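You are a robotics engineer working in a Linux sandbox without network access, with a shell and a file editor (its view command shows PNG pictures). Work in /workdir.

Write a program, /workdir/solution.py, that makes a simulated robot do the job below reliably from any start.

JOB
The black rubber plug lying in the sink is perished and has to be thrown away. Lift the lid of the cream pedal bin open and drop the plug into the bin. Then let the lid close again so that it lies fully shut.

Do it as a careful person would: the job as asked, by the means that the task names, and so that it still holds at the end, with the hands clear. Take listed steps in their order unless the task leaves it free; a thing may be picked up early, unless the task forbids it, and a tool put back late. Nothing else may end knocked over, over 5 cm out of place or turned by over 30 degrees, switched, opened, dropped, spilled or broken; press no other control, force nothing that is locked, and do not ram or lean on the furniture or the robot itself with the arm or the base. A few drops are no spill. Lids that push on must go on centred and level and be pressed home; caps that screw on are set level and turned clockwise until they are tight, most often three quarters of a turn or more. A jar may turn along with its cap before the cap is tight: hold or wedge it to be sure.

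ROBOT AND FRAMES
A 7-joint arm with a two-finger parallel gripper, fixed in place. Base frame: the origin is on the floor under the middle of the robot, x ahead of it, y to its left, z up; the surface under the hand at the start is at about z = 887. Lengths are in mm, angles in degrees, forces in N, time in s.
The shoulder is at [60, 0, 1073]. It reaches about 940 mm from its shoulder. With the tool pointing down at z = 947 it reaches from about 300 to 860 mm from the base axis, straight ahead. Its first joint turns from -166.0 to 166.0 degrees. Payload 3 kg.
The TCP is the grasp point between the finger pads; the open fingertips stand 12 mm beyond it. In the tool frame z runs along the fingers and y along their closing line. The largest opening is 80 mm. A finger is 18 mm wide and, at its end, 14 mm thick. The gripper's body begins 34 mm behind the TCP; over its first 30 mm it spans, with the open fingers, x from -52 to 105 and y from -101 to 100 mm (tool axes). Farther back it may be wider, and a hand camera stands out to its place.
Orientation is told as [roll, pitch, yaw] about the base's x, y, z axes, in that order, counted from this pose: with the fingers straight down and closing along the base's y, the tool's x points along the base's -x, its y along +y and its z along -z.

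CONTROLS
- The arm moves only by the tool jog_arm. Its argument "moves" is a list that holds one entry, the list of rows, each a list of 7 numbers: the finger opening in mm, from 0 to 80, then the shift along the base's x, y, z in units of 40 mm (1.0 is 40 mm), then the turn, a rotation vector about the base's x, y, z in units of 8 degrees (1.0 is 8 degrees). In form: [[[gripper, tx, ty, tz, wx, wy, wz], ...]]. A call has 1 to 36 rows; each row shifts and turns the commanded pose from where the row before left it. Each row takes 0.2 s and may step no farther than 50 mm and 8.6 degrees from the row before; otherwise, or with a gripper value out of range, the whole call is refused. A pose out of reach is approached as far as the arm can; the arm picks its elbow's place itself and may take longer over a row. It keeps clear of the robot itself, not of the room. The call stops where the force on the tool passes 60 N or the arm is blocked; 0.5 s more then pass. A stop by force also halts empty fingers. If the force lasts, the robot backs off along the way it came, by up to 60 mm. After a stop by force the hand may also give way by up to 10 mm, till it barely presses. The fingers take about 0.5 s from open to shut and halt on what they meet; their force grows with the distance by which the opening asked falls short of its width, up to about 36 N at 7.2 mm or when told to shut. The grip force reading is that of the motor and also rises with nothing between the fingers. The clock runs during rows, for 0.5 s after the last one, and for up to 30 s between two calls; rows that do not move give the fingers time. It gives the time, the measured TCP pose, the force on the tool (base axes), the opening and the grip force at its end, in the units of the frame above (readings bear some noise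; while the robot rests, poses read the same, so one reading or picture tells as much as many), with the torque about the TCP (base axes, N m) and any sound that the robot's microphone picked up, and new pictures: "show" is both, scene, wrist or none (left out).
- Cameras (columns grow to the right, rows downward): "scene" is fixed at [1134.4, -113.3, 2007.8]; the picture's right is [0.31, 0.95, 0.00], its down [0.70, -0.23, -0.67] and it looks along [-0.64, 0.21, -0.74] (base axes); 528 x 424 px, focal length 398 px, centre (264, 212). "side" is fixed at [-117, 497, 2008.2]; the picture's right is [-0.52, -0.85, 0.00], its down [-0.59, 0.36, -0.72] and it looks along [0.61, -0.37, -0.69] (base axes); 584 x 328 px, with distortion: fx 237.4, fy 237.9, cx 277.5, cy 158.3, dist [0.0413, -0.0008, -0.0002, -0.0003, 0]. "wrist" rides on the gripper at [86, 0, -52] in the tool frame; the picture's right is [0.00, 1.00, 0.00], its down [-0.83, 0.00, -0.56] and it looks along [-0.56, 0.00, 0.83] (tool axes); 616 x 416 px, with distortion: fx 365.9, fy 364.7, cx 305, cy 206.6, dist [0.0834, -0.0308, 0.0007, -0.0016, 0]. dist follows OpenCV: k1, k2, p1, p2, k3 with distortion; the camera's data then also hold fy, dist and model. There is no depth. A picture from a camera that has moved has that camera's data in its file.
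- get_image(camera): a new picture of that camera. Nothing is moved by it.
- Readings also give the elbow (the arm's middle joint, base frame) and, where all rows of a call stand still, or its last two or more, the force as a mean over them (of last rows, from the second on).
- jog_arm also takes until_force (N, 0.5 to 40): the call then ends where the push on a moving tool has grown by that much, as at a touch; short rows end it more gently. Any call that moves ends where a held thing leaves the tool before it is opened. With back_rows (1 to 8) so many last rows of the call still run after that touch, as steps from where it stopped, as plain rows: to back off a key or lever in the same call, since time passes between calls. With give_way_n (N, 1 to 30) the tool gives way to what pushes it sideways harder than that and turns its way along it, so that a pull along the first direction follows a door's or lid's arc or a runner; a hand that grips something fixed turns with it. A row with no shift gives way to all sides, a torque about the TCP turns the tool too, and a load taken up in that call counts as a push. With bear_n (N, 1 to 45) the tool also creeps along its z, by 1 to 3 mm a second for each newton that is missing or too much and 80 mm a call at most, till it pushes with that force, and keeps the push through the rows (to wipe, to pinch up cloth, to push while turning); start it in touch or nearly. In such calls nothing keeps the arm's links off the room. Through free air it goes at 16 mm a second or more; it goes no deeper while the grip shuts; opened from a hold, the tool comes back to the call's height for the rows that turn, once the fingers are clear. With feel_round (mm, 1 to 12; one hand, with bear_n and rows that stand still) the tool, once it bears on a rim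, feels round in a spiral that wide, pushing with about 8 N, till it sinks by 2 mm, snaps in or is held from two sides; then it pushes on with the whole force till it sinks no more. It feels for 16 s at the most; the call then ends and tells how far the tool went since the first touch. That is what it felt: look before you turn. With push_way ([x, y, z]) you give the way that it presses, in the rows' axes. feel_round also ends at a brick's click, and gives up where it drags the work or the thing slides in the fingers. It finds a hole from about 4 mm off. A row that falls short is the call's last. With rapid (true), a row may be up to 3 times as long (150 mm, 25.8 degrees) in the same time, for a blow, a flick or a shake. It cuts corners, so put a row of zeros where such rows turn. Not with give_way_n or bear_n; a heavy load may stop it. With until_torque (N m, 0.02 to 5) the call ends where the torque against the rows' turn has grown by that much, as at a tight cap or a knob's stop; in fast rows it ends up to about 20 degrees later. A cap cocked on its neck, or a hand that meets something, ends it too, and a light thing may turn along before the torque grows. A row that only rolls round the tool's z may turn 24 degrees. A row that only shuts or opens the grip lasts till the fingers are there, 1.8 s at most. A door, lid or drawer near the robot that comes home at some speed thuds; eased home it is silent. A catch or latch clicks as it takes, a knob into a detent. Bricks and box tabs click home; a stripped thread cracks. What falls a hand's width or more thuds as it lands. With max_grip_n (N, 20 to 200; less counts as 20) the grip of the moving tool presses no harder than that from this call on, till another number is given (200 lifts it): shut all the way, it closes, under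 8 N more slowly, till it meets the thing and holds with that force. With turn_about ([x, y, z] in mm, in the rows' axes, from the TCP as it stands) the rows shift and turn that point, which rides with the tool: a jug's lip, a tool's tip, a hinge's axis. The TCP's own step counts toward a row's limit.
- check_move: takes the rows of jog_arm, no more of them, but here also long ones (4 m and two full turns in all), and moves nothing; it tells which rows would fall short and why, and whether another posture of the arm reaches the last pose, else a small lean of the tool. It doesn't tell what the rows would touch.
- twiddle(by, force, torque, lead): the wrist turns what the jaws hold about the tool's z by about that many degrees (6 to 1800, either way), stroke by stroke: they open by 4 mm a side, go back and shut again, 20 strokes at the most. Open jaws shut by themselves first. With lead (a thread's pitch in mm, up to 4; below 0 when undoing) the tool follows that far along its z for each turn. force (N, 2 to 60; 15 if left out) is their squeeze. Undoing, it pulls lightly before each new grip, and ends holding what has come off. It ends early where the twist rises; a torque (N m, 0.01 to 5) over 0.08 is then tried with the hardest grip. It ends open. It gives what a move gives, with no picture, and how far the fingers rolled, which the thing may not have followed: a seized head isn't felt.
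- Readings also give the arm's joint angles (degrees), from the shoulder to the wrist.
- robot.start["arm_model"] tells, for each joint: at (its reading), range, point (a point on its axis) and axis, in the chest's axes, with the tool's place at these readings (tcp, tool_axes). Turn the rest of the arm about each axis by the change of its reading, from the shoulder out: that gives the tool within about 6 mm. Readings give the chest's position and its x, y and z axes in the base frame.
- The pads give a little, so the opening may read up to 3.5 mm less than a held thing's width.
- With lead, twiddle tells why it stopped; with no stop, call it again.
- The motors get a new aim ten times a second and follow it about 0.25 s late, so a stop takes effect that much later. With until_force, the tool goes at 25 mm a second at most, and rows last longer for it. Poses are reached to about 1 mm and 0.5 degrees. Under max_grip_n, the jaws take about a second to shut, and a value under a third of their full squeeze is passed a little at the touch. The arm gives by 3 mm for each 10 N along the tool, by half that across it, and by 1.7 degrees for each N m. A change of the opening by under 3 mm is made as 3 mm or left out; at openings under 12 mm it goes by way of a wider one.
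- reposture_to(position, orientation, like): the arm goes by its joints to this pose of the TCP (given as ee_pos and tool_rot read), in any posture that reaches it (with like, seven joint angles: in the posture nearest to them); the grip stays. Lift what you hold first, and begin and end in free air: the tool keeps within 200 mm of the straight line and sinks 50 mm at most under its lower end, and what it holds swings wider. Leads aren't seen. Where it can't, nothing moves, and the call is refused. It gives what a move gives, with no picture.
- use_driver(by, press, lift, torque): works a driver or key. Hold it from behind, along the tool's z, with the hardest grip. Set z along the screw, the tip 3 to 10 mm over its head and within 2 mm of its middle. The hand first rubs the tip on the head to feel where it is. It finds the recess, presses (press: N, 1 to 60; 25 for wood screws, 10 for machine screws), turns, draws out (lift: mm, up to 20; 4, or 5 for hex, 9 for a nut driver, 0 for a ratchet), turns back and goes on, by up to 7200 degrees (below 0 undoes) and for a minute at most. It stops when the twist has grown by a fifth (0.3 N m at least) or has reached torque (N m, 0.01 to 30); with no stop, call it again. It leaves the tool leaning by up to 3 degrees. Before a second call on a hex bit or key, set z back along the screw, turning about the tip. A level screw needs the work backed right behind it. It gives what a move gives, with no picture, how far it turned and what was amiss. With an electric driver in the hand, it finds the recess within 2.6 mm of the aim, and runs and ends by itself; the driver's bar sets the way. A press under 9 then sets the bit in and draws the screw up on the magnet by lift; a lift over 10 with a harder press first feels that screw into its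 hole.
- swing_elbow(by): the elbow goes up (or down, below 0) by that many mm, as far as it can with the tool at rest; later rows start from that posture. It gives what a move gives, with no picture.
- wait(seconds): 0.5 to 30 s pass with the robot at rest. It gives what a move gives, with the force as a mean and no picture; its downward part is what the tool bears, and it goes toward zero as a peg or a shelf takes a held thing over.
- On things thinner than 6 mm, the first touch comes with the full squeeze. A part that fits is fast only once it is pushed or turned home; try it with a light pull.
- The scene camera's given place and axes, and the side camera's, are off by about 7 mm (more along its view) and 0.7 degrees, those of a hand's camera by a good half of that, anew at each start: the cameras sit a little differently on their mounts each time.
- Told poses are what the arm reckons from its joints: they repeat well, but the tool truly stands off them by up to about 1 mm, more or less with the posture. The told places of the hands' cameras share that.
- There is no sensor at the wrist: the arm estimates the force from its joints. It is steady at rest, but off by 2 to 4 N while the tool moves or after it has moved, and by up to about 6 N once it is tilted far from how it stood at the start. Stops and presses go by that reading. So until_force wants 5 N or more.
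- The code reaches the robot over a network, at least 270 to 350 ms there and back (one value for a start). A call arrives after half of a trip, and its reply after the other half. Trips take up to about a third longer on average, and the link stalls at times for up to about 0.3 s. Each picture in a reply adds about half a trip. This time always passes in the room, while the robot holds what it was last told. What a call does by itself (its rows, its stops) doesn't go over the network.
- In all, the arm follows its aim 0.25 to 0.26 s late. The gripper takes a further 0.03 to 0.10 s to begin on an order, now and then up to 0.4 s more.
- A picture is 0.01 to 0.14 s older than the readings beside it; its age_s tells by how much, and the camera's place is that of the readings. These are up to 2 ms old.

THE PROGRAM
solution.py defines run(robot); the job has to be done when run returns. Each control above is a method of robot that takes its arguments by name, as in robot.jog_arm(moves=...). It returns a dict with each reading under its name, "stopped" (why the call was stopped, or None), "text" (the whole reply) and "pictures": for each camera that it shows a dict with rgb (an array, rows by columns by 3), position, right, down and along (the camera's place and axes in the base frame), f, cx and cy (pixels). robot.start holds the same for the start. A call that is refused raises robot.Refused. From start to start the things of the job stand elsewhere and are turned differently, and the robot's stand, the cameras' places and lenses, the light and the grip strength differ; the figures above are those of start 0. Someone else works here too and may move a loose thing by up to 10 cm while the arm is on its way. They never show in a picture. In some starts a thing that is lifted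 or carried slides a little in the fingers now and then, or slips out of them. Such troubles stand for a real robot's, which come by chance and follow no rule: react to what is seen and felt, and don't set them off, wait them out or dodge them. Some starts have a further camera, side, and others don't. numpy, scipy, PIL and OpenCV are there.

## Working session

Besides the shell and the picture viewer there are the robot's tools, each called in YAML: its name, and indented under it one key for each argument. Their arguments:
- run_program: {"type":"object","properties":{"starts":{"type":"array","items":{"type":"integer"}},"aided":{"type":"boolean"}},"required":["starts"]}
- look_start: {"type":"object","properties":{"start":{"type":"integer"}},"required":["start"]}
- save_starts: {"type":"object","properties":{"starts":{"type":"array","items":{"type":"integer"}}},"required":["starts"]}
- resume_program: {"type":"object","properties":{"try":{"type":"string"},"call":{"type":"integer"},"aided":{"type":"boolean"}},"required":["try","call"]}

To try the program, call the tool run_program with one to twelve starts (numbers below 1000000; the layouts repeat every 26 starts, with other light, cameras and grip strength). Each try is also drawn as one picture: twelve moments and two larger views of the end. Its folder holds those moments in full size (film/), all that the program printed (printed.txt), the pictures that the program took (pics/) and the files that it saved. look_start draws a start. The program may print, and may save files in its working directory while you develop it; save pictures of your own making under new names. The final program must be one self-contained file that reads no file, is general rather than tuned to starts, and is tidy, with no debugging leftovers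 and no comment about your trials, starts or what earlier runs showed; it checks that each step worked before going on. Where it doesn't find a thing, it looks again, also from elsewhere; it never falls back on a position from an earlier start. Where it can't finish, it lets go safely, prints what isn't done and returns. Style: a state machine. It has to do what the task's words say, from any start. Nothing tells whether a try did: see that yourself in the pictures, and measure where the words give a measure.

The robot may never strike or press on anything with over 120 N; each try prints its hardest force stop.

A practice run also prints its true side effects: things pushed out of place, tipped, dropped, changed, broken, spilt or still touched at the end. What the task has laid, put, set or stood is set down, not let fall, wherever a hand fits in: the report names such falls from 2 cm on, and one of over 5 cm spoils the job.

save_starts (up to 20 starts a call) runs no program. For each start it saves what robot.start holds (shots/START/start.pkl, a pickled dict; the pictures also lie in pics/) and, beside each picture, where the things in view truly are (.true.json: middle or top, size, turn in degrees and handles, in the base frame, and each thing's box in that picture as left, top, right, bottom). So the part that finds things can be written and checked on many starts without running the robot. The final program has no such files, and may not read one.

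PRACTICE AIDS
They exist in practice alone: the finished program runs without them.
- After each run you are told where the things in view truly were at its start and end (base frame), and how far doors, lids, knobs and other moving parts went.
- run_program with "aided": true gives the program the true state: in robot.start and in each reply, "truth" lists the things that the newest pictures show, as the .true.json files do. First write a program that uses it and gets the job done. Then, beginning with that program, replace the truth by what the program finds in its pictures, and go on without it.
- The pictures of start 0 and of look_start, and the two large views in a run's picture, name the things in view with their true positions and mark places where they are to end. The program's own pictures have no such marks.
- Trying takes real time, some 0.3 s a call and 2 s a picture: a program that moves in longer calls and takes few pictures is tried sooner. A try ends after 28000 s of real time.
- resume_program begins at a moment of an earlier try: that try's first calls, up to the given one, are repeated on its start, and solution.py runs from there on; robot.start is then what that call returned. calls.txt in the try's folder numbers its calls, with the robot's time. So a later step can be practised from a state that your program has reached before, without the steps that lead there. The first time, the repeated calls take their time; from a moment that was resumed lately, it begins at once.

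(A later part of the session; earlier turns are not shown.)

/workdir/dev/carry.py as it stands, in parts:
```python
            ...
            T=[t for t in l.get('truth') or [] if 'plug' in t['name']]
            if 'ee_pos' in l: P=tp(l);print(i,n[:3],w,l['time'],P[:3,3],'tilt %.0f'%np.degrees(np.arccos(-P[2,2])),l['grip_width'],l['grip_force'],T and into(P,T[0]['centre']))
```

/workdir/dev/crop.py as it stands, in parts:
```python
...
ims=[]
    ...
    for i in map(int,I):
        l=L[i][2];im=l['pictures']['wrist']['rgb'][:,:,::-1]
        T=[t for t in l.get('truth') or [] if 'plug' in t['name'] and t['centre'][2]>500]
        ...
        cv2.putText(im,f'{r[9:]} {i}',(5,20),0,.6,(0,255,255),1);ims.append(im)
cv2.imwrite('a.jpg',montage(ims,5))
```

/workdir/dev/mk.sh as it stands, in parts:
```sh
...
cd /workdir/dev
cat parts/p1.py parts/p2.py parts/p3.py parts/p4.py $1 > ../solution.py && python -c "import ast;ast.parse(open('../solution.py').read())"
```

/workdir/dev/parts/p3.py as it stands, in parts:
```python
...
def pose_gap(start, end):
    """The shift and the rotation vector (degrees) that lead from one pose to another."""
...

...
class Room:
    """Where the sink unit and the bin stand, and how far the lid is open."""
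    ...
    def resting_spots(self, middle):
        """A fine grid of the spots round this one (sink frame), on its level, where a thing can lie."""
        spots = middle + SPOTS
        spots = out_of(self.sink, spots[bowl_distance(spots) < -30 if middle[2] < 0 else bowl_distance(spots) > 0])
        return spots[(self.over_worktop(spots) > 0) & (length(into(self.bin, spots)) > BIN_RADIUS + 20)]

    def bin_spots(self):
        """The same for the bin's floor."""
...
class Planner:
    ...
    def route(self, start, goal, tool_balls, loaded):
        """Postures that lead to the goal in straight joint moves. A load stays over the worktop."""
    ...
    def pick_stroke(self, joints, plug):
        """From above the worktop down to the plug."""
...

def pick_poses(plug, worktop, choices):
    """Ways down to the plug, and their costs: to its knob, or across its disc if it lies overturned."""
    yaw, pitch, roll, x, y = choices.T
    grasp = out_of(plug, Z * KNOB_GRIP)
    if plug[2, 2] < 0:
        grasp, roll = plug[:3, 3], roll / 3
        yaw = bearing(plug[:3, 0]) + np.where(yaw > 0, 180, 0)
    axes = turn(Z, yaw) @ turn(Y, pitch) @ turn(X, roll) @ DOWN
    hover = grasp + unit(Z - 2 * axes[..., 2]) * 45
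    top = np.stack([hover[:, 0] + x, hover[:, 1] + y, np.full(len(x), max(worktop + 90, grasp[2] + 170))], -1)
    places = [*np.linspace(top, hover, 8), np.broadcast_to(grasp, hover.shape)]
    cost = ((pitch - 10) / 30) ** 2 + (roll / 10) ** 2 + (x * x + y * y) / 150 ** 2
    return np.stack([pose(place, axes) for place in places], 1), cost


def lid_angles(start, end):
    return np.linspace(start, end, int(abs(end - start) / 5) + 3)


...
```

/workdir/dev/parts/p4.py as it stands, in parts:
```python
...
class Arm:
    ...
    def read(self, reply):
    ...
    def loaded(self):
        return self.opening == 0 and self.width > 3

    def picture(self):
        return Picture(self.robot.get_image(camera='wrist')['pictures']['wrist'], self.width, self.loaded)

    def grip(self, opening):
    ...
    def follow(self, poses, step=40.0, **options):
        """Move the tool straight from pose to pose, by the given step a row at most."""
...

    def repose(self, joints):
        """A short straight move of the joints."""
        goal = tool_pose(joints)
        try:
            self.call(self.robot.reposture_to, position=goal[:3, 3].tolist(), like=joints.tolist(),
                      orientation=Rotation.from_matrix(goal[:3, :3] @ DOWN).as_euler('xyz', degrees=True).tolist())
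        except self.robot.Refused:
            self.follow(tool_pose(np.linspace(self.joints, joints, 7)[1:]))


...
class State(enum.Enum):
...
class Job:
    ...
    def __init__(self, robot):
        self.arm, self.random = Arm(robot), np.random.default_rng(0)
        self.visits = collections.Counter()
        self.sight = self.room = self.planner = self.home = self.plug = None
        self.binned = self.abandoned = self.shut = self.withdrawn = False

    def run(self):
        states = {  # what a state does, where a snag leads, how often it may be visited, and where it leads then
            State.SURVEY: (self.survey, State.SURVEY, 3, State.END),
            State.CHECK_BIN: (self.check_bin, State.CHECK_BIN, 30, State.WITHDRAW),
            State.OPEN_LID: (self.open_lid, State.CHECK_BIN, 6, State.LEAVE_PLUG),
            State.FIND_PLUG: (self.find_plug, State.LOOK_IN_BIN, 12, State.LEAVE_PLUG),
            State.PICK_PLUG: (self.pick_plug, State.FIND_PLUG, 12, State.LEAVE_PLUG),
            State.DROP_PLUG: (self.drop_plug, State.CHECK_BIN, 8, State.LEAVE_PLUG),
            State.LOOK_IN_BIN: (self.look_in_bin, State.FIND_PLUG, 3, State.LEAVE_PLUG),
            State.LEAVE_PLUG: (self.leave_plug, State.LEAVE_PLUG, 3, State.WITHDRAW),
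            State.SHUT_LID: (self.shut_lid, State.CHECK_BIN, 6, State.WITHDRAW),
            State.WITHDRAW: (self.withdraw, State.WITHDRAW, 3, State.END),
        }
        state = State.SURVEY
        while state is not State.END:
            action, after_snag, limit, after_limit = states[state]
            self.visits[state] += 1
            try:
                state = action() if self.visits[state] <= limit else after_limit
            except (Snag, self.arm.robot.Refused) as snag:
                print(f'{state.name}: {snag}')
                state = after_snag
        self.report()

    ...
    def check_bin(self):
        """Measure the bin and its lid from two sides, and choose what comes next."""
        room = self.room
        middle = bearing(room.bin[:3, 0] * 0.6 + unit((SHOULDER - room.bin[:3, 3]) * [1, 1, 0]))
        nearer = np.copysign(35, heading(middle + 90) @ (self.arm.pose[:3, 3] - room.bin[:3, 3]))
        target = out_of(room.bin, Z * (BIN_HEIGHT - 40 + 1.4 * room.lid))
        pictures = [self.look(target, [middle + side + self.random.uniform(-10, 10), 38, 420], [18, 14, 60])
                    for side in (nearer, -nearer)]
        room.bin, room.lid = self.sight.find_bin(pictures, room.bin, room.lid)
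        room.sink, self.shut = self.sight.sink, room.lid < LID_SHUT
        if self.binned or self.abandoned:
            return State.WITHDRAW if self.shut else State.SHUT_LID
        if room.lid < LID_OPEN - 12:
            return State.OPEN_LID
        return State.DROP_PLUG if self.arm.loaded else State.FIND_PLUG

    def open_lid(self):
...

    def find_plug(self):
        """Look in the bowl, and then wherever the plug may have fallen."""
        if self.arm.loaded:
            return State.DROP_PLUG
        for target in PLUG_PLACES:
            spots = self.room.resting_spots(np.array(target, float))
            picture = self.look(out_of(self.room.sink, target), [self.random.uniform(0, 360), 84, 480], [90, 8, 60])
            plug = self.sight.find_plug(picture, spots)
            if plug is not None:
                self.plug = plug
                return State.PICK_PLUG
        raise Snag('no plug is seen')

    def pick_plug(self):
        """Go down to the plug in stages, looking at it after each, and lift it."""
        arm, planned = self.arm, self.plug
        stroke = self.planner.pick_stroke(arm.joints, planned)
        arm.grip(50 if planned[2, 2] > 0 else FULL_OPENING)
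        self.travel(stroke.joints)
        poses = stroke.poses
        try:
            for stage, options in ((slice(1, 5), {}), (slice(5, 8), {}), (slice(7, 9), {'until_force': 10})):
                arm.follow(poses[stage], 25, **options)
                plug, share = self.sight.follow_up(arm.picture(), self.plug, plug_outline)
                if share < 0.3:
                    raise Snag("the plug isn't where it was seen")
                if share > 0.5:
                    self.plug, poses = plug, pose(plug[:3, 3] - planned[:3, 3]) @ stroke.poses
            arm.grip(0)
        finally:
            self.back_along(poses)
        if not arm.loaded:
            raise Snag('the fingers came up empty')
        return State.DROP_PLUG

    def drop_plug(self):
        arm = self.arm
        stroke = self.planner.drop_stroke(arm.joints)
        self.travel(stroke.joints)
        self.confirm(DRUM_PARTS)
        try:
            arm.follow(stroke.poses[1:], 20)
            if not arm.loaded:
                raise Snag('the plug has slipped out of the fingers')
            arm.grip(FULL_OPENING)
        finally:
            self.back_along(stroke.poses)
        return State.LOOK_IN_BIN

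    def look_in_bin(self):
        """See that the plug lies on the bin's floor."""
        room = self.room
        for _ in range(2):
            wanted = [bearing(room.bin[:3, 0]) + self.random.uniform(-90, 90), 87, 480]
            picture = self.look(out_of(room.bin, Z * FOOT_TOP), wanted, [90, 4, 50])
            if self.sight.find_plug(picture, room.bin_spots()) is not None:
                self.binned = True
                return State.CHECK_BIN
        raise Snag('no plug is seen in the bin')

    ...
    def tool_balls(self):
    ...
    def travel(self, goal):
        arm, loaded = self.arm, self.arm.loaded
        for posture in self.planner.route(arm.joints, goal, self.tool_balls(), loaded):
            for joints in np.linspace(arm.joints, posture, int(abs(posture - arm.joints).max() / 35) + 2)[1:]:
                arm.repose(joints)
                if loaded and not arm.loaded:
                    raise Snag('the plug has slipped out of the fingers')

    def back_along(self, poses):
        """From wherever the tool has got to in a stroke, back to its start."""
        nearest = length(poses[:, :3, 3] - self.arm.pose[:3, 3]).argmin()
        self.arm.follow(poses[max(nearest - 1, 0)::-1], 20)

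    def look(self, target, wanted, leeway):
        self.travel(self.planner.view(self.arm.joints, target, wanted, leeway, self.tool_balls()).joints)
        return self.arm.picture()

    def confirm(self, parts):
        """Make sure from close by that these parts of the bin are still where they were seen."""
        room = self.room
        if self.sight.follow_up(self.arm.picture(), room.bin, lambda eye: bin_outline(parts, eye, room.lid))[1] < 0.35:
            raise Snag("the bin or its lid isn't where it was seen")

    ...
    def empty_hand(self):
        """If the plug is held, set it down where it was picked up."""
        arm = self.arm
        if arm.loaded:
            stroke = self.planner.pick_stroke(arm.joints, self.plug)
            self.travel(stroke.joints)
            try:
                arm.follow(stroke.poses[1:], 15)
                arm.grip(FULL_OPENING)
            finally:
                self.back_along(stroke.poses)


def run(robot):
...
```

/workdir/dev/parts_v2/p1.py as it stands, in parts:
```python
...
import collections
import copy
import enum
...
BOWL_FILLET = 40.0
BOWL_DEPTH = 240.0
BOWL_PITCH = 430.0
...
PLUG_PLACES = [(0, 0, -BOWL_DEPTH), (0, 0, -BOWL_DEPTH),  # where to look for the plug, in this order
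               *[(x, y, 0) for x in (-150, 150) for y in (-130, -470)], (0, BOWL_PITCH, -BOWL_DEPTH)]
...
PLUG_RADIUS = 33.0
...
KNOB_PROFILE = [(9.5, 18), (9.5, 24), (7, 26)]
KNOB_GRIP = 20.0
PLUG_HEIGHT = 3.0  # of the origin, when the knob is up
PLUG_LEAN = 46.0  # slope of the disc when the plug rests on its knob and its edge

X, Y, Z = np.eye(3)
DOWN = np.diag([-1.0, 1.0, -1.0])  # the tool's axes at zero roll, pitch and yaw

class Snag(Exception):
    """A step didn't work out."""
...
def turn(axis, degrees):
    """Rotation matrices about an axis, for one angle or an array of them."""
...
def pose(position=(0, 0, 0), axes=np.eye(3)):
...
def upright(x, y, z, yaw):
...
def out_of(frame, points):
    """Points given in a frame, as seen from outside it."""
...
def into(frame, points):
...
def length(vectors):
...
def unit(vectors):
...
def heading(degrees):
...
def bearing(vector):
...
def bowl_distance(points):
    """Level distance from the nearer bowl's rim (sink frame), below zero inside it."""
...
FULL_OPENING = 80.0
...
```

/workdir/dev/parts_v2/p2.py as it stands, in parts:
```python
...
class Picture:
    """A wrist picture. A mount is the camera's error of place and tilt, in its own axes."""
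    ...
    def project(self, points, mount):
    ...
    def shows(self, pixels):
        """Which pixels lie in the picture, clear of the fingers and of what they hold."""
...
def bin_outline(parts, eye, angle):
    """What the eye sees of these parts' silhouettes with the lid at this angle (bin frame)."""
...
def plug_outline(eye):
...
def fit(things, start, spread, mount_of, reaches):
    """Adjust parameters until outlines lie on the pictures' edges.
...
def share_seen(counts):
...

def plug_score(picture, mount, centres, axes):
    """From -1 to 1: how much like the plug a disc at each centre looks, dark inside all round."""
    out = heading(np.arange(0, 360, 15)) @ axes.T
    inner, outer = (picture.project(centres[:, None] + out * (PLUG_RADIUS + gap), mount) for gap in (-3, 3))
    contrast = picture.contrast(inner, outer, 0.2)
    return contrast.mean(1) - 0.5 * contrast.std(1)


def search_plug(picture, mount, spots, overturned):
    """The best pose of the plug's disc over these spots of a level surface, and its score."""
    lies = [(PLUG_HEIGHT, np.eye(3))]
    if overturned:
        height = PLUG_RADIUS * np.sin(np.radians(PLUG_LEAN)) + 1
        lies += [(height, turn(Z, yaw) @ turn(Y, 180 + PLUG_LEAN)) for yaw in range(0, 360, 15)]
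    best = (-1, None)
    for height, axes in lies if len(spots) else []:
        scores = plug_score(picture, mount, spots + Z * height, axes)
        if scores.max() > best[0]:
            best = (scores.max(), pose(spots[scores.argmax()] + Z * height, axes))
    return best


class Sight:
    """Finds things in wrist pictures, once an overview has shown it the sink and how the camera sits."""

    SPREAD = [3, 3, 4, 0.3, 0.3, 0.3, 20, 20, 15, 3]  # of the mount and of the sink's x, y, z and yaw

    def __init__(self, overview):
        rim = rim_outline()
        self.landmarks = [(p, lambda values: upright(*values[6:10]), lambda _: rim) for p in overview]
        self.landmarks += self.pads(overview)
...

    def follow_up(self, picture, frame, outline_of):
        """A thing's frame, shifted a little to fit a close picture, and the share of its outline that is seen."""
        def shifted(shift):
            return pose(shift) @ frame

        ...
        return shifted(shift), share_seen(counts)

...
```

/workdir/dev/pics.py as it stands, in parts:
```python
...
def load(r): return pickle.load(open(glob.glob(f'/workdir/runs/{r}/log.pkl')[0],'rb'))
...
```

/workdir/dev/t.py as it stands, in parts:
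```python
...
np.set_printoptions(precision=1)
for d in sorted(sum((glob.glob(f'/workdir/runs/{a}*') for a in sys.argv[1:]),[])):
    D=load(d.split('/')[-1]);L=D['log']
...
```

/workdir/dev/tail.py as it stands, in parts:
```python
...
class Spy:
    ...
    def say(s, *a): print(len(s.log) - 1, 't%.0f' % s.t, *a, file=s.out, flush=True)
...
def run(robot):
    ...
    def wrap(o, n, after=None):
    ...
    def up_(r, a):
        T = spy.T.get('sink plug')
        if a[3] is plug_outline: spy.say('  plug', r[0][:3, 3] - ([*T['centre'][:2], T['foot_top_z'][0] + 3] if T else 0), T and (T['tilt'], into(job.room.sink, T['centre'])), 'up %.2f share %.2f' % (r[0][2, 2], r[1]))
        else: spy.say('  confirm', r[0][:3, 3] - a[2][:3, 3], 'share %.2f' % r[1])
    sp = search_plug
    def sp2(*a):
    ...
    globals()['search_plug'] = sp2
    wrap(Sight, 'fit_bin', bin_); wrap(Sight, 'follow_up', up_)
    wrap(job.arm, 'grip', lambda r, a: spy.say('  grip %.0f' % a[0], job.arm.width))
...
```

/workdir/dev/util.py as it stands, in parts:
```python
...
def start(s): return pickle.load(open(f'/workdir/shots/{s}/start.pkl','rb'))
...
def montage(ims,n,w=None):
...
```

View /workdir/dev/a.jpg

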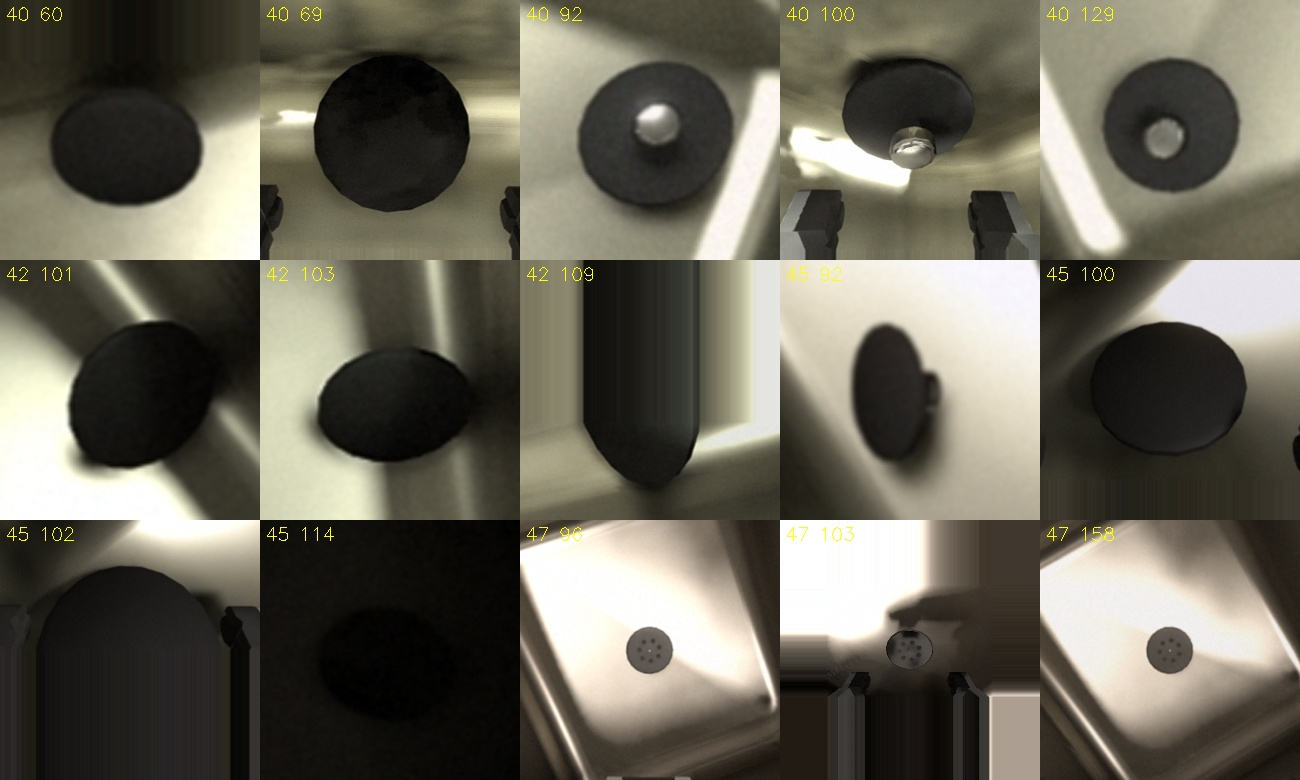

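```bash
cd /workdir/dev && cat > ed.py <<'E'
def sub(f,a,b):
    f=f'/workdir/dev/parts/{f}.py' if len(f)==2 else f
    s=open(f).read();assert s.count(a)==1,(f,a,s.count(a));open(f,'w').write(s.replace(a,b))
def span(f,a,b,new):
    f=f'/workdir/dev/parts/{f}.py' if len(f)==2 else f
    s=open(f).read();i=s.index(a);j=s.index(b,i) if b else len(s);open(f,'w').write(s[:i]+new+s[j:])
E
python - <<'E'
from ed import *
span('p2','def plug_score','class Sight','''def plug_score(picture, mount, centres, axes):
    """Up to 1: how much like the plug a disc at each centre looks, dark inside all round and with a bright knob."""
    out = heading(np.arange(0, 360, 15)) @ axes.T
    inner, outer = (picture.project(centres[:, None] + out * (PLUG_RADIUS + gap), mount) for gap in (-3, 3))
    contrast = picture.contrast(inner, outer, 0.2)
    score = contrast.mean(1) - 0.5 * contrast.std(1)
    if axes[2, 2] < 0:
        return score
    knob = picture.project(centres[:, None] + out * 5 + axes[:, 2] * KNOB_PROFILE[-1][1], mount)
    return np.minimum(score, 0.3 + picture.contrast(inner, knob).mean(1))


def search_plug(picture, mount, spots):
    """The score and the frame of what looks most like the plug on these spots of a level surface."""
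    def best(height, axes):
        scores = plug_score(picture, mount, spots + Z * height, axes)
        return scores.max(), pose(spots[scores.argmax()] + Z * height, axes)

    found = [best(PLUG_HEIGHT, np.eye(3))]
    if found[0][0] < PLUG_LIKELY:
        height = PLUG_RADIUS * np.sin(np.radians(PLUG_LEAN)) + 1
        found += [best(height, turn(Z, yaw) @ turn(Y, 180 + PLUG_LEAN)) for yaw in range(0, 360, 15)]
    return max(found, key=lambda candidate: candidate[0])


''')
span('p2','    def follow_up',None,'''    def follow_up(self, pictures, frame, outline_of, spread):
        """A thing's frame, shifted and tilted to fit the pictures, and the share of its outline that the last shows."""
        def adjusted(change):
            return frame @ pose(change[:3], turn(X, change[3]) @ turn(Y, change[4]))

        change, counts = fit([(p, adjusted, outline_of) for p in pictures], np.zeros(5), spread,
                             lambda _: self.mount, (16, 10, 6, 3))
        return adjusted(change), share_seen(counts[-1:])

    def follow_plug(self, pictures, frame):
        return self.follow_up(pictures, frame, plug_outline, [3, 3, 2, 2, 2])


''')
sub('p1','''
X, Y, Z =''','''PLUG_LIKELY = 0.6  # scores of a sighting
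PLUG_SURE = 0.8

X, Y, Z =''')
E
cat > plug_eval.py <<'E'
from carry import *
np.set_printoptions(precision=1)
for d in sorted(sum((glob.glob(f'/workdir/runs/{a}*') for a in sys.argv[1:]),[])):
    D=load(d.split('/')[-1]);L=D['log']
    if D['sink'] is None: continue
    S=Sight.__new__(Sight);S.values=np.r_[D['mount'],D['sink'][:3,3],bearing(D['sink'][:3,0])];room=Room(D['sink'],pose([0,0,-999]),0);plug=None
    for i,(n,k,l,w) in enumerate(L):
        if isinstance(l,dict) and 'grip_width' in l: wd=l['grip_width']
        if n!='get_image' or w not in('find_plug','pick_plug') or wd<25 and wd>1: continue
        T=[t for t in l.get('truth') or [] if 'plug' in t['name'] and t['centre'][2]>500]
        if not T: continue
        T=T[0];P=Picture(l['pictures']['wrist'],wd)
        if w=='find_plug':
            sc,plug=search_plug(P,S.mount,room.resting_spots(np.array([0,0,-240.])));Ps=[]
            kc=P.contrast(*[P.project(out_of(plug,heading(np.arange(0,360,15))*r+Z*h),S.mount) for r,h in((30,0),(5,26))]).mean()
            print('\n'+d[14:].replace('start',''),i,'T%d'%T['tilt'],'%.2f k%.2f'%(sc,kc),end='')
        Ps.append(P);plug,sh=S.follow_plug(Ps,plug)
        e=out_of(plug,Z*11.5)-T['centre']
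        print(' | %.1f %.1f t%.0f s%.0f'%(length(e[:2]),e[2],np.degrees(np.arccos(plug[2,2])),sh*100),end='')
E
export OMP_NUM_THREADS=1; (python plug_eval.py 012 013 > o0.txt & python plug_eval.py 015 > o1.txt; wait); cat o0.txt o1.txt
```

```text
012_10 36 T0 1.00 k0.72 | 0.8 -2.5 t0 s100 | 0.5 -0.6 t0 s92 | 0.7 0.5 t1 s86 | 0.8 0.8 t1 s77
012_11 39 T0 0.91 k0.61 | 1.1 -1.6 t0 s100 | 1.8 -0.5 t1 s89 | 1.7 1.5 t0 s80 | 1.8 1.5 t0 s59
012_15 36 T0 1.00 k0.95 | 0.7 -1.3 t0 s96 | 1.7 1.2 t1 s92 | 2.2 1.4 t1 s89 | 2.3 1.3 t2 s73
012_17 36 T0 1.00 k0.96 | 1.1 -1.1 t0 s94 | 0.7 0.5 t1 s96 | 59.6 0.5 t1 s3
012_17 46 T0 1.00 k0.99 | 0.8 -1.3 t0 s98 | 1.2 1.2 t2 s93 | 1.1 1.2 t0 s92 | 1.1 1.4 t1 s76
012_4 38 T0 0.99 k0.85 | 1.5 -0.2 t1 s94 | 0.6 0.5 t2 s88 | 1.3 1.6 t2 s63 | 1.1 1.5 t2 s31
012_6 36 T0 1.00 k0.91 | 1.1 -0.7 t1 s94 | 0.7 1.0 t2 s96 | 96.9 1.0 t2 s0
012_6 48 T0 0.85 k-0.07 | 1.1 2.9 t132 s56 | 2.5 -0.7 t133 s55 | 3.2 -7.4 t133 s19 | 3.7 -7.6 t133 s24
012_7 35 T0 1.00 k0.91 | 2.4 -2.0 t1 s96 | 0.6 -0.1 t2 s95 | 1.1 0.5 t1 s91 | 1.1 0.8 t0 s86
012_8 39 T0 1.00 k0.80 | 2.3 -0.8 t1 s96 | 1.7 0.7 t1 s89 | 1.3 1.9 t0 s93 | 1.4 1.8 t0 s79
013_26 38 T0 1.00 k0.98 | 1.6 -3.1 t1 s100 | 1.6 -1.3 t3 s92 | 1.9 0.1 t0 s94 | 1.9 0.0 t0 s81
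013_27 37 T0 0.99 k0.77 | 0.5 -2.1 t1 s96 | 0.6 -0.6 t1 s92 | 0.5 0.6 t1 s78 | 0.5 0.7 t1 s75
013_28 39 T0 1.00 k0.96 | 0.9 -0.5 t1 s98 | 0.4 1.3 t1 s97 | 0.6 1.5 t0 s96 | 1.1 1.6 t2 s73
013_29 40 T0 0.99 k0.70 | 2.1 -0.5 t1 s96 | 1.0 1.0 t1 s94 | 0.2 1.2 t1 s92 | 0.6 1.5 t3 s84
013_31 38 T0 1.00 k0.81 | 1.9 -1.9 t1 s98 | 1.2 1.0 t2 s94 | 0.4 1.7 t2 s91 | 0.7 1.7 t2 s72
013_35 39 T0 0.99 k0.89 | 1.2 -1.9 t1 s100 | 0.2 -1.2 t2 s95 | 0.4 0.1 t2 s84 | 0.6 0.8 t1 s67
013_38 40 T0 1.00 k0.82 | 1.3 -3.0 t0 s100 | 1.1 -0.8 t1 s91 | 1.6 0.6 t1 s92 | 1.6 0.7 t1 s81
013_44 38 T0 1.00 k0.95 | 2.6 -0.4 t1 s93 | 0.7 1.0 t1 s96 | 0.5 1.7 t1 s89 | 0.7 1.2 t0 s53
013_48 38 T2 0.98 k0.84 | 0.9 -0.8 t0 s90 | 0.6 0.9 t1 s87 | 0.8 1.2 t2 s73 | 0.9 0.9 t2 s59
013_49 40 T0 0.99 k0.89 | 0.7 -0.9 t1 s96 | 0.6 1.5 t1 s93 | 0.9 1.2 t1 s91 | 1.9 2.0 t4 s88
013_50 44 T0 0.95 k0.68 | 0.4 -0.4 t1 s100 | 0.8 0.9 t2 s84 | 1.0 1.6 t1 s89 | 1.2 1.6 t1 s73
015_39 36 T0 1.00 k0.98 | 2.6 -1.0 t1 s91 | 1.2 0.3 t2 s97 | 0.1 0.4 t1 s94 | 0.9 0.7 t3 s91
015_39 72 T0 1.00 k0.79 | 1.6 -2.4 t1 s98 | 1.0 -0.7 t0 s88 | 0.5 0.9 t1 s72 | 0.6 0.8 t1 s64
015_40 36 T0 1.00 k0.99 | 2.1 -1.3 t1 s89 | 1.7 0.9 t2 s94 | 1.5 1.6 t0 s96 | 1.3 1.6 t0 s83
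015_40 60 T114 0.53 k0.02 | 7.2 -8.4 t133 s53 | 6.9 -13.3 t131 s57 | 2.9 -3.6 t125 s49 | 1.6 -0.7 t115 s95
015_40 92 T17 0.66 k0.36 | 8.2 -6.9 t3 s53 | 4.8 -3.0 t7 s35 | 1.4 2.2 t17 s81
015_40 105 T15 0.85 k0.55 | 5.4 -4.9 t2 s96 | 0.7 2.5 t12 s72 | 0.9 2.4 t14 s78
015_40 117 T12 1.00 k0.74 | 4.5 -4.3 t3 s90 | 0.8 2.3 t11 s77 | 0.9 2.2 t12 s71
015_40 129 T7 0.67 k0.79 | 3.5 -2.2 t2 s95 | 1.2 1.9 t7 s81 | 0.9 2.5 t7 s78
015_40 140 T7 1.00 k0.81 | 4.1 -2.2 t3 s96 | 1.2 1.9 t7 s79 | 0.9 2.8 t7 s77
015_40 152 T0 1.00 k0.91 | 2.2 -1.8 t2 s92 | 1.3 0.9 t0 s95 | 1.2 1.7 t1 s77 | 1.3 1.6 t0 s41
015_42 40 T0 0.94 k0.93 | 1.8 -0.4 t0 s94 | 1.3 0.6 t1 s92 | 1.8 0.8 t1 s92 | 1.7 1.0 t0 s88
015_42 71 T0 1.00 k0.74 | 2.0 -1.1 t1 s96 | 1.7 0.9 t2 s94 | 1.5 1.4 t0 s95 | 1.6 1.2 t0 s80
015_42 101 T136 0.94 k0.45 | 1.8 0.2 t135 s92
015_42 103 T136 0.91 k0.59 | 1.4 0.2 t135 s92 | 1.4 -0.9 t136 s86
015_42 113 T136 0.82 k0.26 | 2.9 1.1 t134 s75
015_42 115 T136 0.92 k-0.23 | 6.7 1.1 t135 s77 | 4.8 -1.9 t133 s68
015_42 125 T136 0.93 k0.62 | 2.4 0.2 t136 s92
015_42 127 T136 0.93 k-0.22 | 4.3 1.0 t135 s80 | 3.5 -1.2 t135 s79
015_42 136 T136 0.74 k0.21 | 2.0 0.7 t134 s73
015_42 138 T136 0.95 k0.13 | 4.3 -0.2 t134 s74
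015_42 140 T136 0.75 k0.12 | 4.1 0.2 t135 s77 | 2.6 -2.1 t136 s82
015_42 150 T136 0.97 k0.11 | 4.7 -0.2 t134 s72 | 3.5 -2.8 t135 s83
015_45 38 T0 0.97 k0.78 | 1.2 -1.3 t0 s100 | 1.1 -0.8 t2 s86 | 1.3 1.4 t0 s93 | 1.5 1.8 t1 s73
015_45 66 T0 0.96 k0.83 | 1.3 -1.3 t0 s98 | 1.2 -0.8 t1 s89 | 1.2 1.2 t0 s92 | 1.4 1.9 t2 s80
015_45 92 T136 0.57 k0.94 | 1.6 -1.2 t135 s84 | 1.4 -0.0 t135 s97 | 1.4 -0.8 t136 s98 | 1.4 -0.7 t136 s100
015_46 43 T0 1.00 k0.75 | 0.5 -2.2 t1 s98 | 0.1 -0.1 t1 s89 | 0.4 0.8 t0 s84 | 0.3 0.6 t0 s83
015_46 69 T0 1.00 k0.96 | 3.3 -2.1 t1 s93 | 1.7 0.6 t2 s94 | 1.1 0.8 t0 s93 | 0.4 1.2 t3 s89
015_46 92 T0 0.99 k0.99 | 2.1 -1.5 t1 s84 | 1.3 1.4 t1 s94 | 1.1 1.1 t1 s91 | 1.3 1.1 t1 s94
015_47 40 T0 1.00 k0.98 | 1.3 -1.7 t1 s90 | 0.7 0.8 t1 s93 | 72.8 1.0 t1 s0
015_47 49 T0 1.00 k0.81 | 0.8 -1.6 t1 s98 | 0.9 0.3 t1 s90 | 0.8 1.2 t1 s90 | 0.9 1.5 t1 s79
```

```bash
cd /workdir/dev && grep '  plug' ../runs/012_start4/notes.txt ../runs/012_start11/notes.txt ../runs/013_start44/notes.txt | cut -d' ' -f1 | tr '\n' ' '; python - <<'E'
import subprocess,re
a=['012_start6:48:52:54:56']
for r in('012_start4','012_start11','013_start44'):
    a.append(r+''.join(':'+l.split()[0] for l in open(f'/workdir/runs/{r}/notes.txt') if '  plug' in l))
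s=open('crop.py').read().replace('montage(ims,5)','montage(ims,4 if len(ims)==16 else 5)');open('crop.py','w').write(s)
subprocess.run(['python','crop.py']+a)
E
```

```text
../runs/012_start4/notes.txt:38 ../runs/012_start4/notes.txt:43 ../runs/012_start4/notes.txt:45 ../runs/012_start4/notes.txt:47 ../runs/012_start11/notes.txt:39 ../runs/012_start11/notes.txt:43 ../runs/012_start11/notes.txt:45 ../runs/012_start11/notes.txt:47 ../runs/013_start44/notes.txt:38 ../runs/013_start44/notes.txt:43 ../runs/013_start44/notes.txt:45 ../runs/013_start44/notes.txt:47 
```

View /workdir/dev/a.jpg

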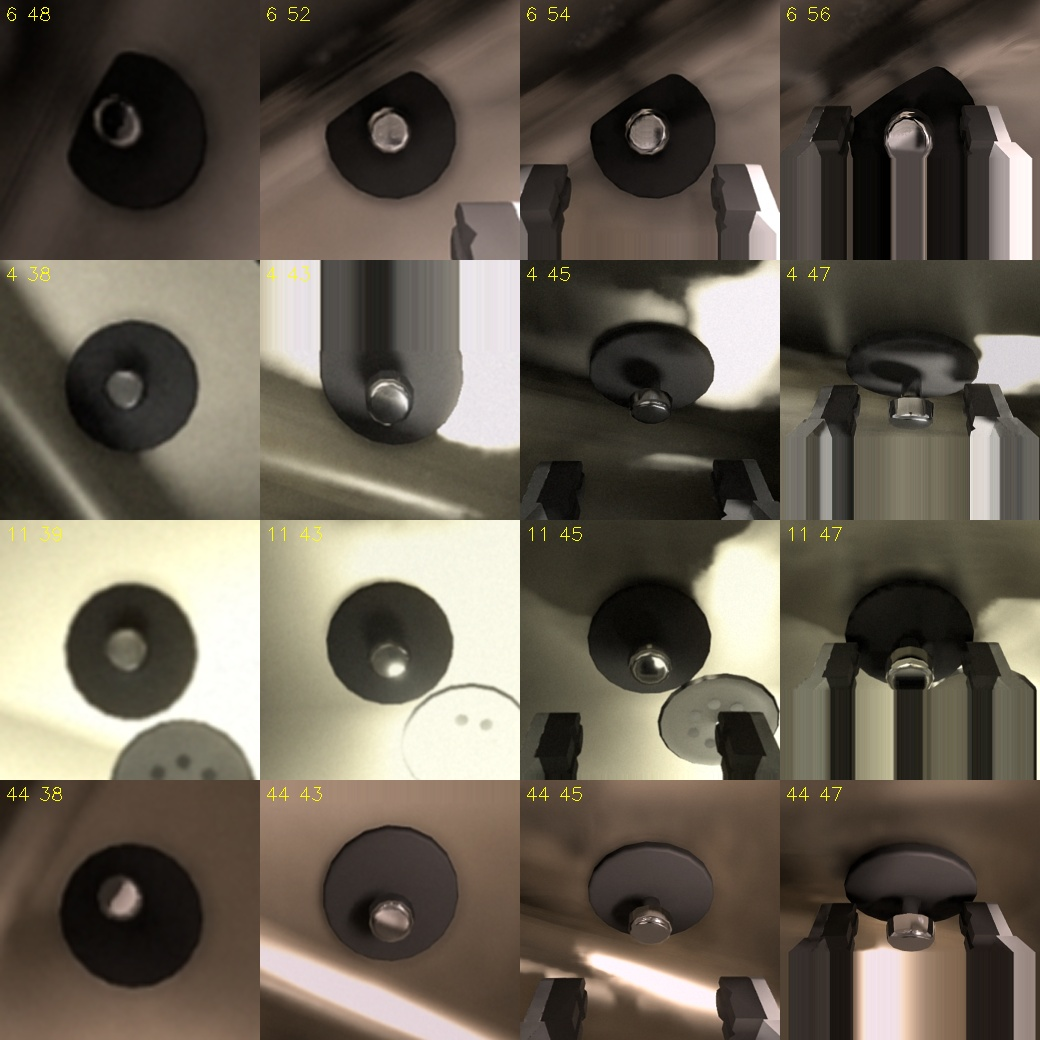

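```bash
cd /workdir/dev && cat > moved.py <<'E'
from carry import *
LAY=pickle.load(open('lay.pkl','rb'))
for d in sorted(sum((glob.glob(f'/workdir/runs/{a}*/log.pkl') for a in sys.argv[1:]),[])):
    D=pickle.load(open(d,'rb'));L=D['log'] if isinstance(D,dict) else None
    if not L: continue
    s=int(d.split('start')[1].split('/')[0]);K=D.get('sink');K=upright(*LAY[s%26][0]) if K is None else K;p0=None
    for i,e in enumerate(L):
        l=e[2]
        if not isinstance(l,dict): continue
        if l.get('grip_width',80)<22: break
        for t in l.get('truth') or []:
            if 'plug' in t['name']:
                p=into(K,t['centre'])
                if p0 is not None and length(p-p0)>4: print(d[14:-8],i,p0,p,'%.0f'%length(p-p0),t['tilt'],'wall %.0f'%bowl_distance(p))
                p0=p
E
python moved.py 009 01; python - <<'E'
import subprocess
a=['012_start6:36:43','012_start4:38','015_start46:92:98:100','015_start39:36','013_start28:39','013_start44:38','015_start40:105']
subprocess.run(['python','crop.py']+a)
E
```

```text
011_start12 35 [ -99.  -32. -225.] [-133.  -63. -225.] 46 0 wall -90
011_start12 36 [-133.  -63. -225.] [-137.  -66. -225.] 5 0 wall -86
011_start16 34 [ -84.  103. -221.] [-142.   83. -221.] 62 0 wall -81
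011_start16 35 [-142.   83. -221.] [-158.   77. -221.] 17 0 wall -65
012_start17 41 [ 122.  -36. -225.] [  99.   18. -225.] 59 0 wall -124
012_start6 44 [ -87.  102. -226.] [-139.   74. -226.] 59 0 wall -85
012_start6 45 [-139.   74. -226.] [-173.   56. -226.] 39 0 wall -51
015_start47 45 [-127.   63. -225.] [ -85.   13. -225.] 65 0 wall -138
015_start47 46 [ -85.   13. -225.] [ -81.    6. -225.] 8 0 wall -143
015_start47 47 [ -81.    6. -225.] [ -76.    1. -225.] 7 0 wall -148
```

View /workdir/dev/a.jpg

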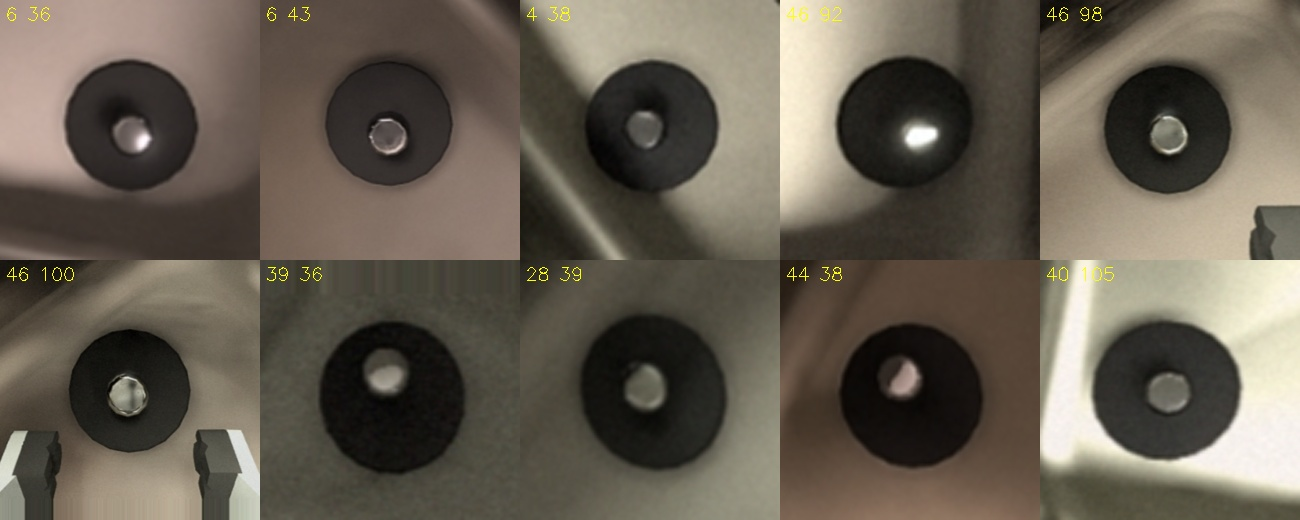

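```bash
cd /workdir/dev && python - <<'E'
from ed import *
span('p2','def plug_score','class Sight','')
span('p2','    def follow_plug',None,'''    def in_the_open(self, points):
        """Which points aren't hidden by the curve where a bowl's floor rises to its wall."""
        points = into(self.sink, points)
        return (points[..., 2] > 10 - BOWL_DEPTH) | (bowl_distance(points) < -BOWL_CURVE)

    def plug_scores(self, picture, centres, axes):
        """Up to 1: how much like the plug a disc at each centre looks, dark all round and with a shiny knob."""
        out, centres = heading(np.arange(0, 360, 15)) @ axes.T, centres[:, None]
        inner, outer = (picture.project(centres + out * (PLUG_RADIUS + gap), self.mount) for gap in (-3, 3))
        contrast = picture.contrast(inner, outer, 0.2)
        if axes[2, 2] < 0:
            return contrast.mean(1) - 0.5 * contrast.std(1)
        contrast = np.ma.array(contrast, mask=~self.in_the_open(centres + out * PLUG_RADIUS))
        knob = out * np.resize([8, 8, 3], len(out))[:, None] + axes[:, 2] * KNOB_PROFILE[-1][1]
        shine = np.quantile(picture.contrast(inner, picture.project(centres + knob, self.mount)), 0.75, axis=1)
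        return np.minimum((contrast.mean(1) - 0.5 * contrast.std(1)).filled(0), shine + 0.2)

    def find_plug(self, picture, spots):
        """The score and the frame of what looks most like the plug on these spots of a level surface."""
        def best(height, axes):
            scores = self.plug_scores(picture, spots + Z * height, axes)
            return scores.max(), pose(spots[scores.argmax()] + Z * height, axes)

        found = [best(PLUG_HEIGHT, np.eye(3))]
        if found[0][0] < PLUG_LIKELY:
            height = PLUG_RADIUS * np.sin(np.radians(PLUG_LEAN)) + 1
            found += [best(height, turn(Z, yaw) @ turn(Y, 180 + PLUG_LEAN)) for yaw in range(0, 360, 15)]
        score, frame = max(found, key=lambda candidate: candidate[0])
        return score, self.follow_plug([picture], frame)[0]

    def follow_plug(self, pictures, frame):
        def outline_of(eye):
            edges = plug_outline(eye)
            return edges[self.in_the_open(out_of(frame, edges[:, :3]))]
        return self.follow_up(pictures, frame, outline_of, [3, 3, 2, 2, 2])


''')
sub('p1',"BOWL_DEPTH =","BOWL_CURVE = 34.0  # the floor is level up to this far from the rim\nBOWL_DEPTH =")
sub('p1',"PLUG_LIKELY = 0.6","PLUG_LIKELY = 0.55")
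sub('p1',"import copy","import contextlib\nimport copy")
sub('p3',"bowl_distance(spots) < -30 if","bowl_distance(spots) < -BOWL_CURVE if")
span('p3','def pick_poses','def lid_angles','''def pick_poses(plug, worktop, choices):
    """Ways down to the plug's knob, and their costs. Overturned, it is taken across its disc or by its raised edge."""
    yaw, pitch, roll, x, y = choices.T
    axes, normal = turn(Z, yaw) @ turn(Y, pitch) @ turn(X, roll) @ DOWN, plug[:3, 2]
    cost = ((pitch - 10) / 30) ** 2 + (roll / 10) ** 2 + (x * x + y * y) / 150 ** 2
    grasp = np.tile(out_of(plug, Z * KNOB_GRIP), (len(cost), 1))
    if normal[2] < 0:
        skew = abs(axes[..., 1] @ normal)
        across, by_edge = (skew / 0.15) ** 2, 2 + ((skew - length(normal[:2])) / 0.15) ** 2
        grasp = plug[:3, 3] + unit(Z - normal * normal[2]) * 20 * (by_edge < across)[:, None]
        cost += np.minimum(across, by_edge)
    hover = grasp + unit(Z - 2 * axes[..., 2]) * 45
    top = np.stack([hover[:, 0] + x, hover[:, 1] + y, np.maximum(worktop + 90, grasp[:, 2] + 170)], -1)
    return np.stack([pose(place, axes) for place in [*np.linspace(top, hover, 8), grasp]], 1), cost


''')
sub('p4',"self.width > 3","self.width > 1")
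sub('p4',"self.home = self.plug = None","self.home = self.plug = self.pick = None")
sub('p4',"""        return State.DROP_PLUG if self.arm.loaded else State.FIND_PLUG
""","""        if self.arm.loaded:
            return State.DROP_PLUG
        return State.FIND_PLUG if self.pick is None else State.LOOK_IN_BIN
""")
sub('p4',"(self.look_in_bin, State.FIND_PLUG, 3,","(self.look_in_bin, State.FIND_PLUG, 5,")
span('p4','    def find_plug','    def drop_plug','''    def find_plug(self):
        """Look in the bowl, and then wherever the plug may have fallen."""
        if self.arm.loaded:
            return State.DROP_PLUG
        best = 0
        for place in np.array(PLUG_PLACES, float):
            with contextlib.suppress(Snag):  # some places may be out of reach
                picture = self.look(out_of(self.room.sink, place), [self.random.uniform(0, 360), 84, 480], [90, 8, 60])
                score, plug = self.sight.find_plug(picture, self.room.resting_spots(place))
                if score > best:
                    best, self.plug = score, plug
            if best > PLUG_SURE:
                break
        if best < PLUG_LIKELY:
            raise Snag('no plug is seen')
        return State.PICK_PLUG

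    def pick_plug(self):
        """Go down to the plug in stages, looking at it after each, and lift it."""
        arm, pictures = self.arm, []
        stroke = self.planner.pick_stroke(arm.joints, self.plug)

        def aim():
            pictures.append(arm.picture())
            plug, share = self.sight.follow_plug(pictures, self.plug)
            if share < 0.2:
                raise Snag("the plug isn't where it was seen")
            if share > 0.45:
                grasp = stroke.poses[-1, :3, 3]
                stroke.poses = pose(out_of(plug, into(self.plug, grasp)) - grasp) @ stroke.poses
                self.plug = plug

        arm.grip(50 if self.plug[2, 2] > 0 else FULL_OPENING)
        self.travel(stroke.joints)
        try:
            for stage in (slice(1, 5), slice(5, -1)):
                arm.follow(stroke.poses[stage], 25)
                aim()
            arm.feel_along(stroke.poses[-2:])
            aim()
            gap = pose_gap(arm.pose, stroke.poses[-1])[0]
            if length(gap[:2]) > 5 or abs(gap[2]) > 9:
                raise Snag("the plug isn't between the fingers")
            arm.grip(0)
            self.pick = stroke
        finally:
            arm.back_along(stroke.poses)
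        if not arm.loaded:
            raise Snag('the fingers came up empty')
        return State.DROP_PLUG

''')
span('p4','    def back_along','    def look(','')
sub('p4','''    def repose(''','''    def feel_along(self, poses):
        """Follow the poses slowly, as far as the first touch."""
        with contextlib.suppress(Snag):
            self.follow(poses, 25, until_force=10)

    def back_along(self, poses):
        """From wherever the tool has got to in a stroke, back to its start."""
        for _ in range(3):
            nearest = length(poses[:, :3, 3] - self.pose[:3, 3]).argmin()
            with contextlib.suppress(Snag):
                return self.follow(poses[max(nearest - 1, 0)::-1], 20)
        raise Snag('the way back is blocked')

    def repose(''')
sub('p4',"""        arm, loaded = self.arm, self.arm.loaded
        for posture in self.planner.route(arm.joints, goal, self.tool_balls(), loaded):""","""        arm = self.arm
        for posture in self.planner.route(arm.joints, goal, self.tool_balls(), arm.loaded):""")
sub('p4',"""                if loaded and not arm.loaded:
                    raise Snag('the plug has slipped out of the fingers')
""","")
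sub('p4',"self.sight.find_plug(picture, room.bin_spots()) is not None","self.sight.find_plug(picture, room.bin_spots())[0] > PLUG_DIM")
sub('p1',"PLUG_LIKELY = 0.55  # scores of a sighting","PLUG_DIM = 0.45  # scores of a sighting: enough inside the dark bin,\nPLUG_LIKELY = 0.55  # enough to go for it,")
sub('p1',"PLUG_SURE = 0.8","PLUG_SURE = 0.75  # and enough to look no further")
span('p4',"        if self.sight.follow_up(self.arm","            raise Snag(\"the bin or","""        _, share = self.sight.follow_up([self.arm.picture()], room.bin, lambda eye: bin_outline(parts, eye, room.lid),
                                        [2, 2, 1, 0, 0])
        if share < 0.3:
""")
span('p4',"            stroke = self.planner.pick_stroke(arm.joints, self.plug)\n            self.travel","\n\ndef run","""            self.travel(self.pick.joints)
            try:
                arm.follow(self.pick.poses[1:-1], 20)
                arm.feel_along(self.pick.poses[-1:])
                arm.grip(min(arm.width + 30, FULL_OPENING))
            finally:
                arm.back_along(self.pick.poses)
""")
s=open('parts/p4.py').read().replace('self.back_along','arm.back_along');open('parts/p4.py','w').write(s)
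sub('tail.py',"if a[3] is plug_outline:","if a[4][3]:")
span('tail.py',"    sp = search_plug","    wrap(Sight, 'fit_bin'","    wrap(Sight, 'find_plug', lambda r, a: spy.say('  score %.2f' % r[0]))\n")
E
sed -i 's/sc,plug=search_plug(P,S.mount,/sc,plug=S.find_plug(P,/; s/Ps.append(P);plug,sh=S.follow_plug(Ps,plug)/Ps.append(P);plug,sh=S.follow_plug(Ps[1:] or Ps,plug)/' plug_eval.py
export OMP_NUM_THREADS=1; (python plug_eval.py 012 013 > o0.txt & python plug_eval.py 015 > o1.txt; wait); cat o0.txt o1.txt | grep -v -E 'T0 (1.00|0.9.).*s[6-9].$'
```

```text
012_17 36 T0 1.00 k0.97 | 1.4 -1.7 t1 s93 | 0.7 0.4 t1 s96 | 59.6 0.1 t1 s6
012_4 38 T0 0.99 k0.86 | 1.6 -0.9 t1 s94 | 0.8 0.1 t1 s91 | 1.5 1.8 t2 s63 | 1.2 1.7 t2 s36
012_6 36 T0 1.00 k0.92 | 1.3 -1.4 t1 s94 | 0.6 0.3 t2 s95 | 96.9 0.5 t2 s0
013_44 38 T0 1.00 k0.96 | 2.9 -1.1 t1 s93 | 0.7 0.7 t1 s96 | 0.5 1.7 t1 s89 | 0.7 1.2 t0 s50
013_48 38 T2 0.98 k0.87 | 0.9 -1.1 t1 s90 | 0.7 -0.0 t2 s88 | 0.9 1.0 t2 s74 | 1.0 0.8 t2 s62
015_40 60 T114 0.53 k0.21 | 7.3 -8.2 t132 s56 | 3.7 -9.4 t131 s55 | 1.5 -0.7 t116 s98 | 1.5 -0.6 t115 s95
015_40 92 T17 0.67 k0.50 | 7.5 -5.3 t6 s58 | 1.9 2.1 t14 s61 | 1.3 2.3 t17 s80
015_40 105 T15 0.98 k0.39 | 4.8 -4.2 t3 s90 | 0.7 2.6 t12 s74 | 0.9 2.4 t15 s79
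015_40 117 T12 1.00 k0.80 | 3.5 -3.6 t6 s92 | 1.0 1.8 t11 s79 | 0.9 2.2 t12 s71
015_40 129 T7 0.67 k0.73 | 3.3 -2.0 t4 s95 | 1.3 1.7 t7 s81 | 0.9 2.5 t7 s78
015_40 140 T7 1.00 k0.90 | 3.6 -1.8 t4 s96 | 1.0 2.2 t7 s79 | 0.9 2.8 t7 s78
015_40 152 T0 1.00 k0.90 | 2.5 -2.7 t2 s92 | 1.4 0.8 t0 s95 | 1.3 1.8 t0 s78 | 1.3 1.6 t0 s41
015_42 101 T136 0.55 k-0.11 | 7.7 -2.5 t1 s47
015_42 103 T136 0.91 k0.60 | 1.4 0.0 t136 s92 | 0.7 -0.1 t136 s86
015_42 113 T136 0.57 k-0.19 | 4.6 -1.4 t1 s48
015_42 115 T136 0.92 k-0.32 | 6.1 0.7 t135 s74 | 8.1 -4.7 t134 s80
015_42 125 T136 0.59 k-0.26 | 6.4 -1.7 t1 s48
015_42 127 T136 0.61 k-0.10 | 3.8 -0.9 t0 s52 | 5.5 -0.4 t1 s10
015_42 136 T136 0.56 k-0.21 | 7.0 -1.8 t1 s42
015_42 138 T136 0.95 k0.26 | 3.6 -0.8 t134 s87
015_42 140 T136 0.58 k-0.28 | 5.0 -1.8 t1 s53 | 15.2 -4.0 t2 s43
015_42 150 T136 0.97 k0.19 | 4.2 -1.0 t134 s85 | 3.6 -2.7 t134 s83
015_45 92 T136 0.57 k0.77 | 1.7 -2.2 t136 s84 | 1.6 -2.1 t136 s97 | 1.4 -1.0 t136 s99 | 1.4 -0.8 t136 s100
015_47 40 T0 1.00 k0.99 | 1.7 -2.8 t2 s90 | 0.9 -0.2 t1 s93 | 72.5 0.0 t1 s0
```

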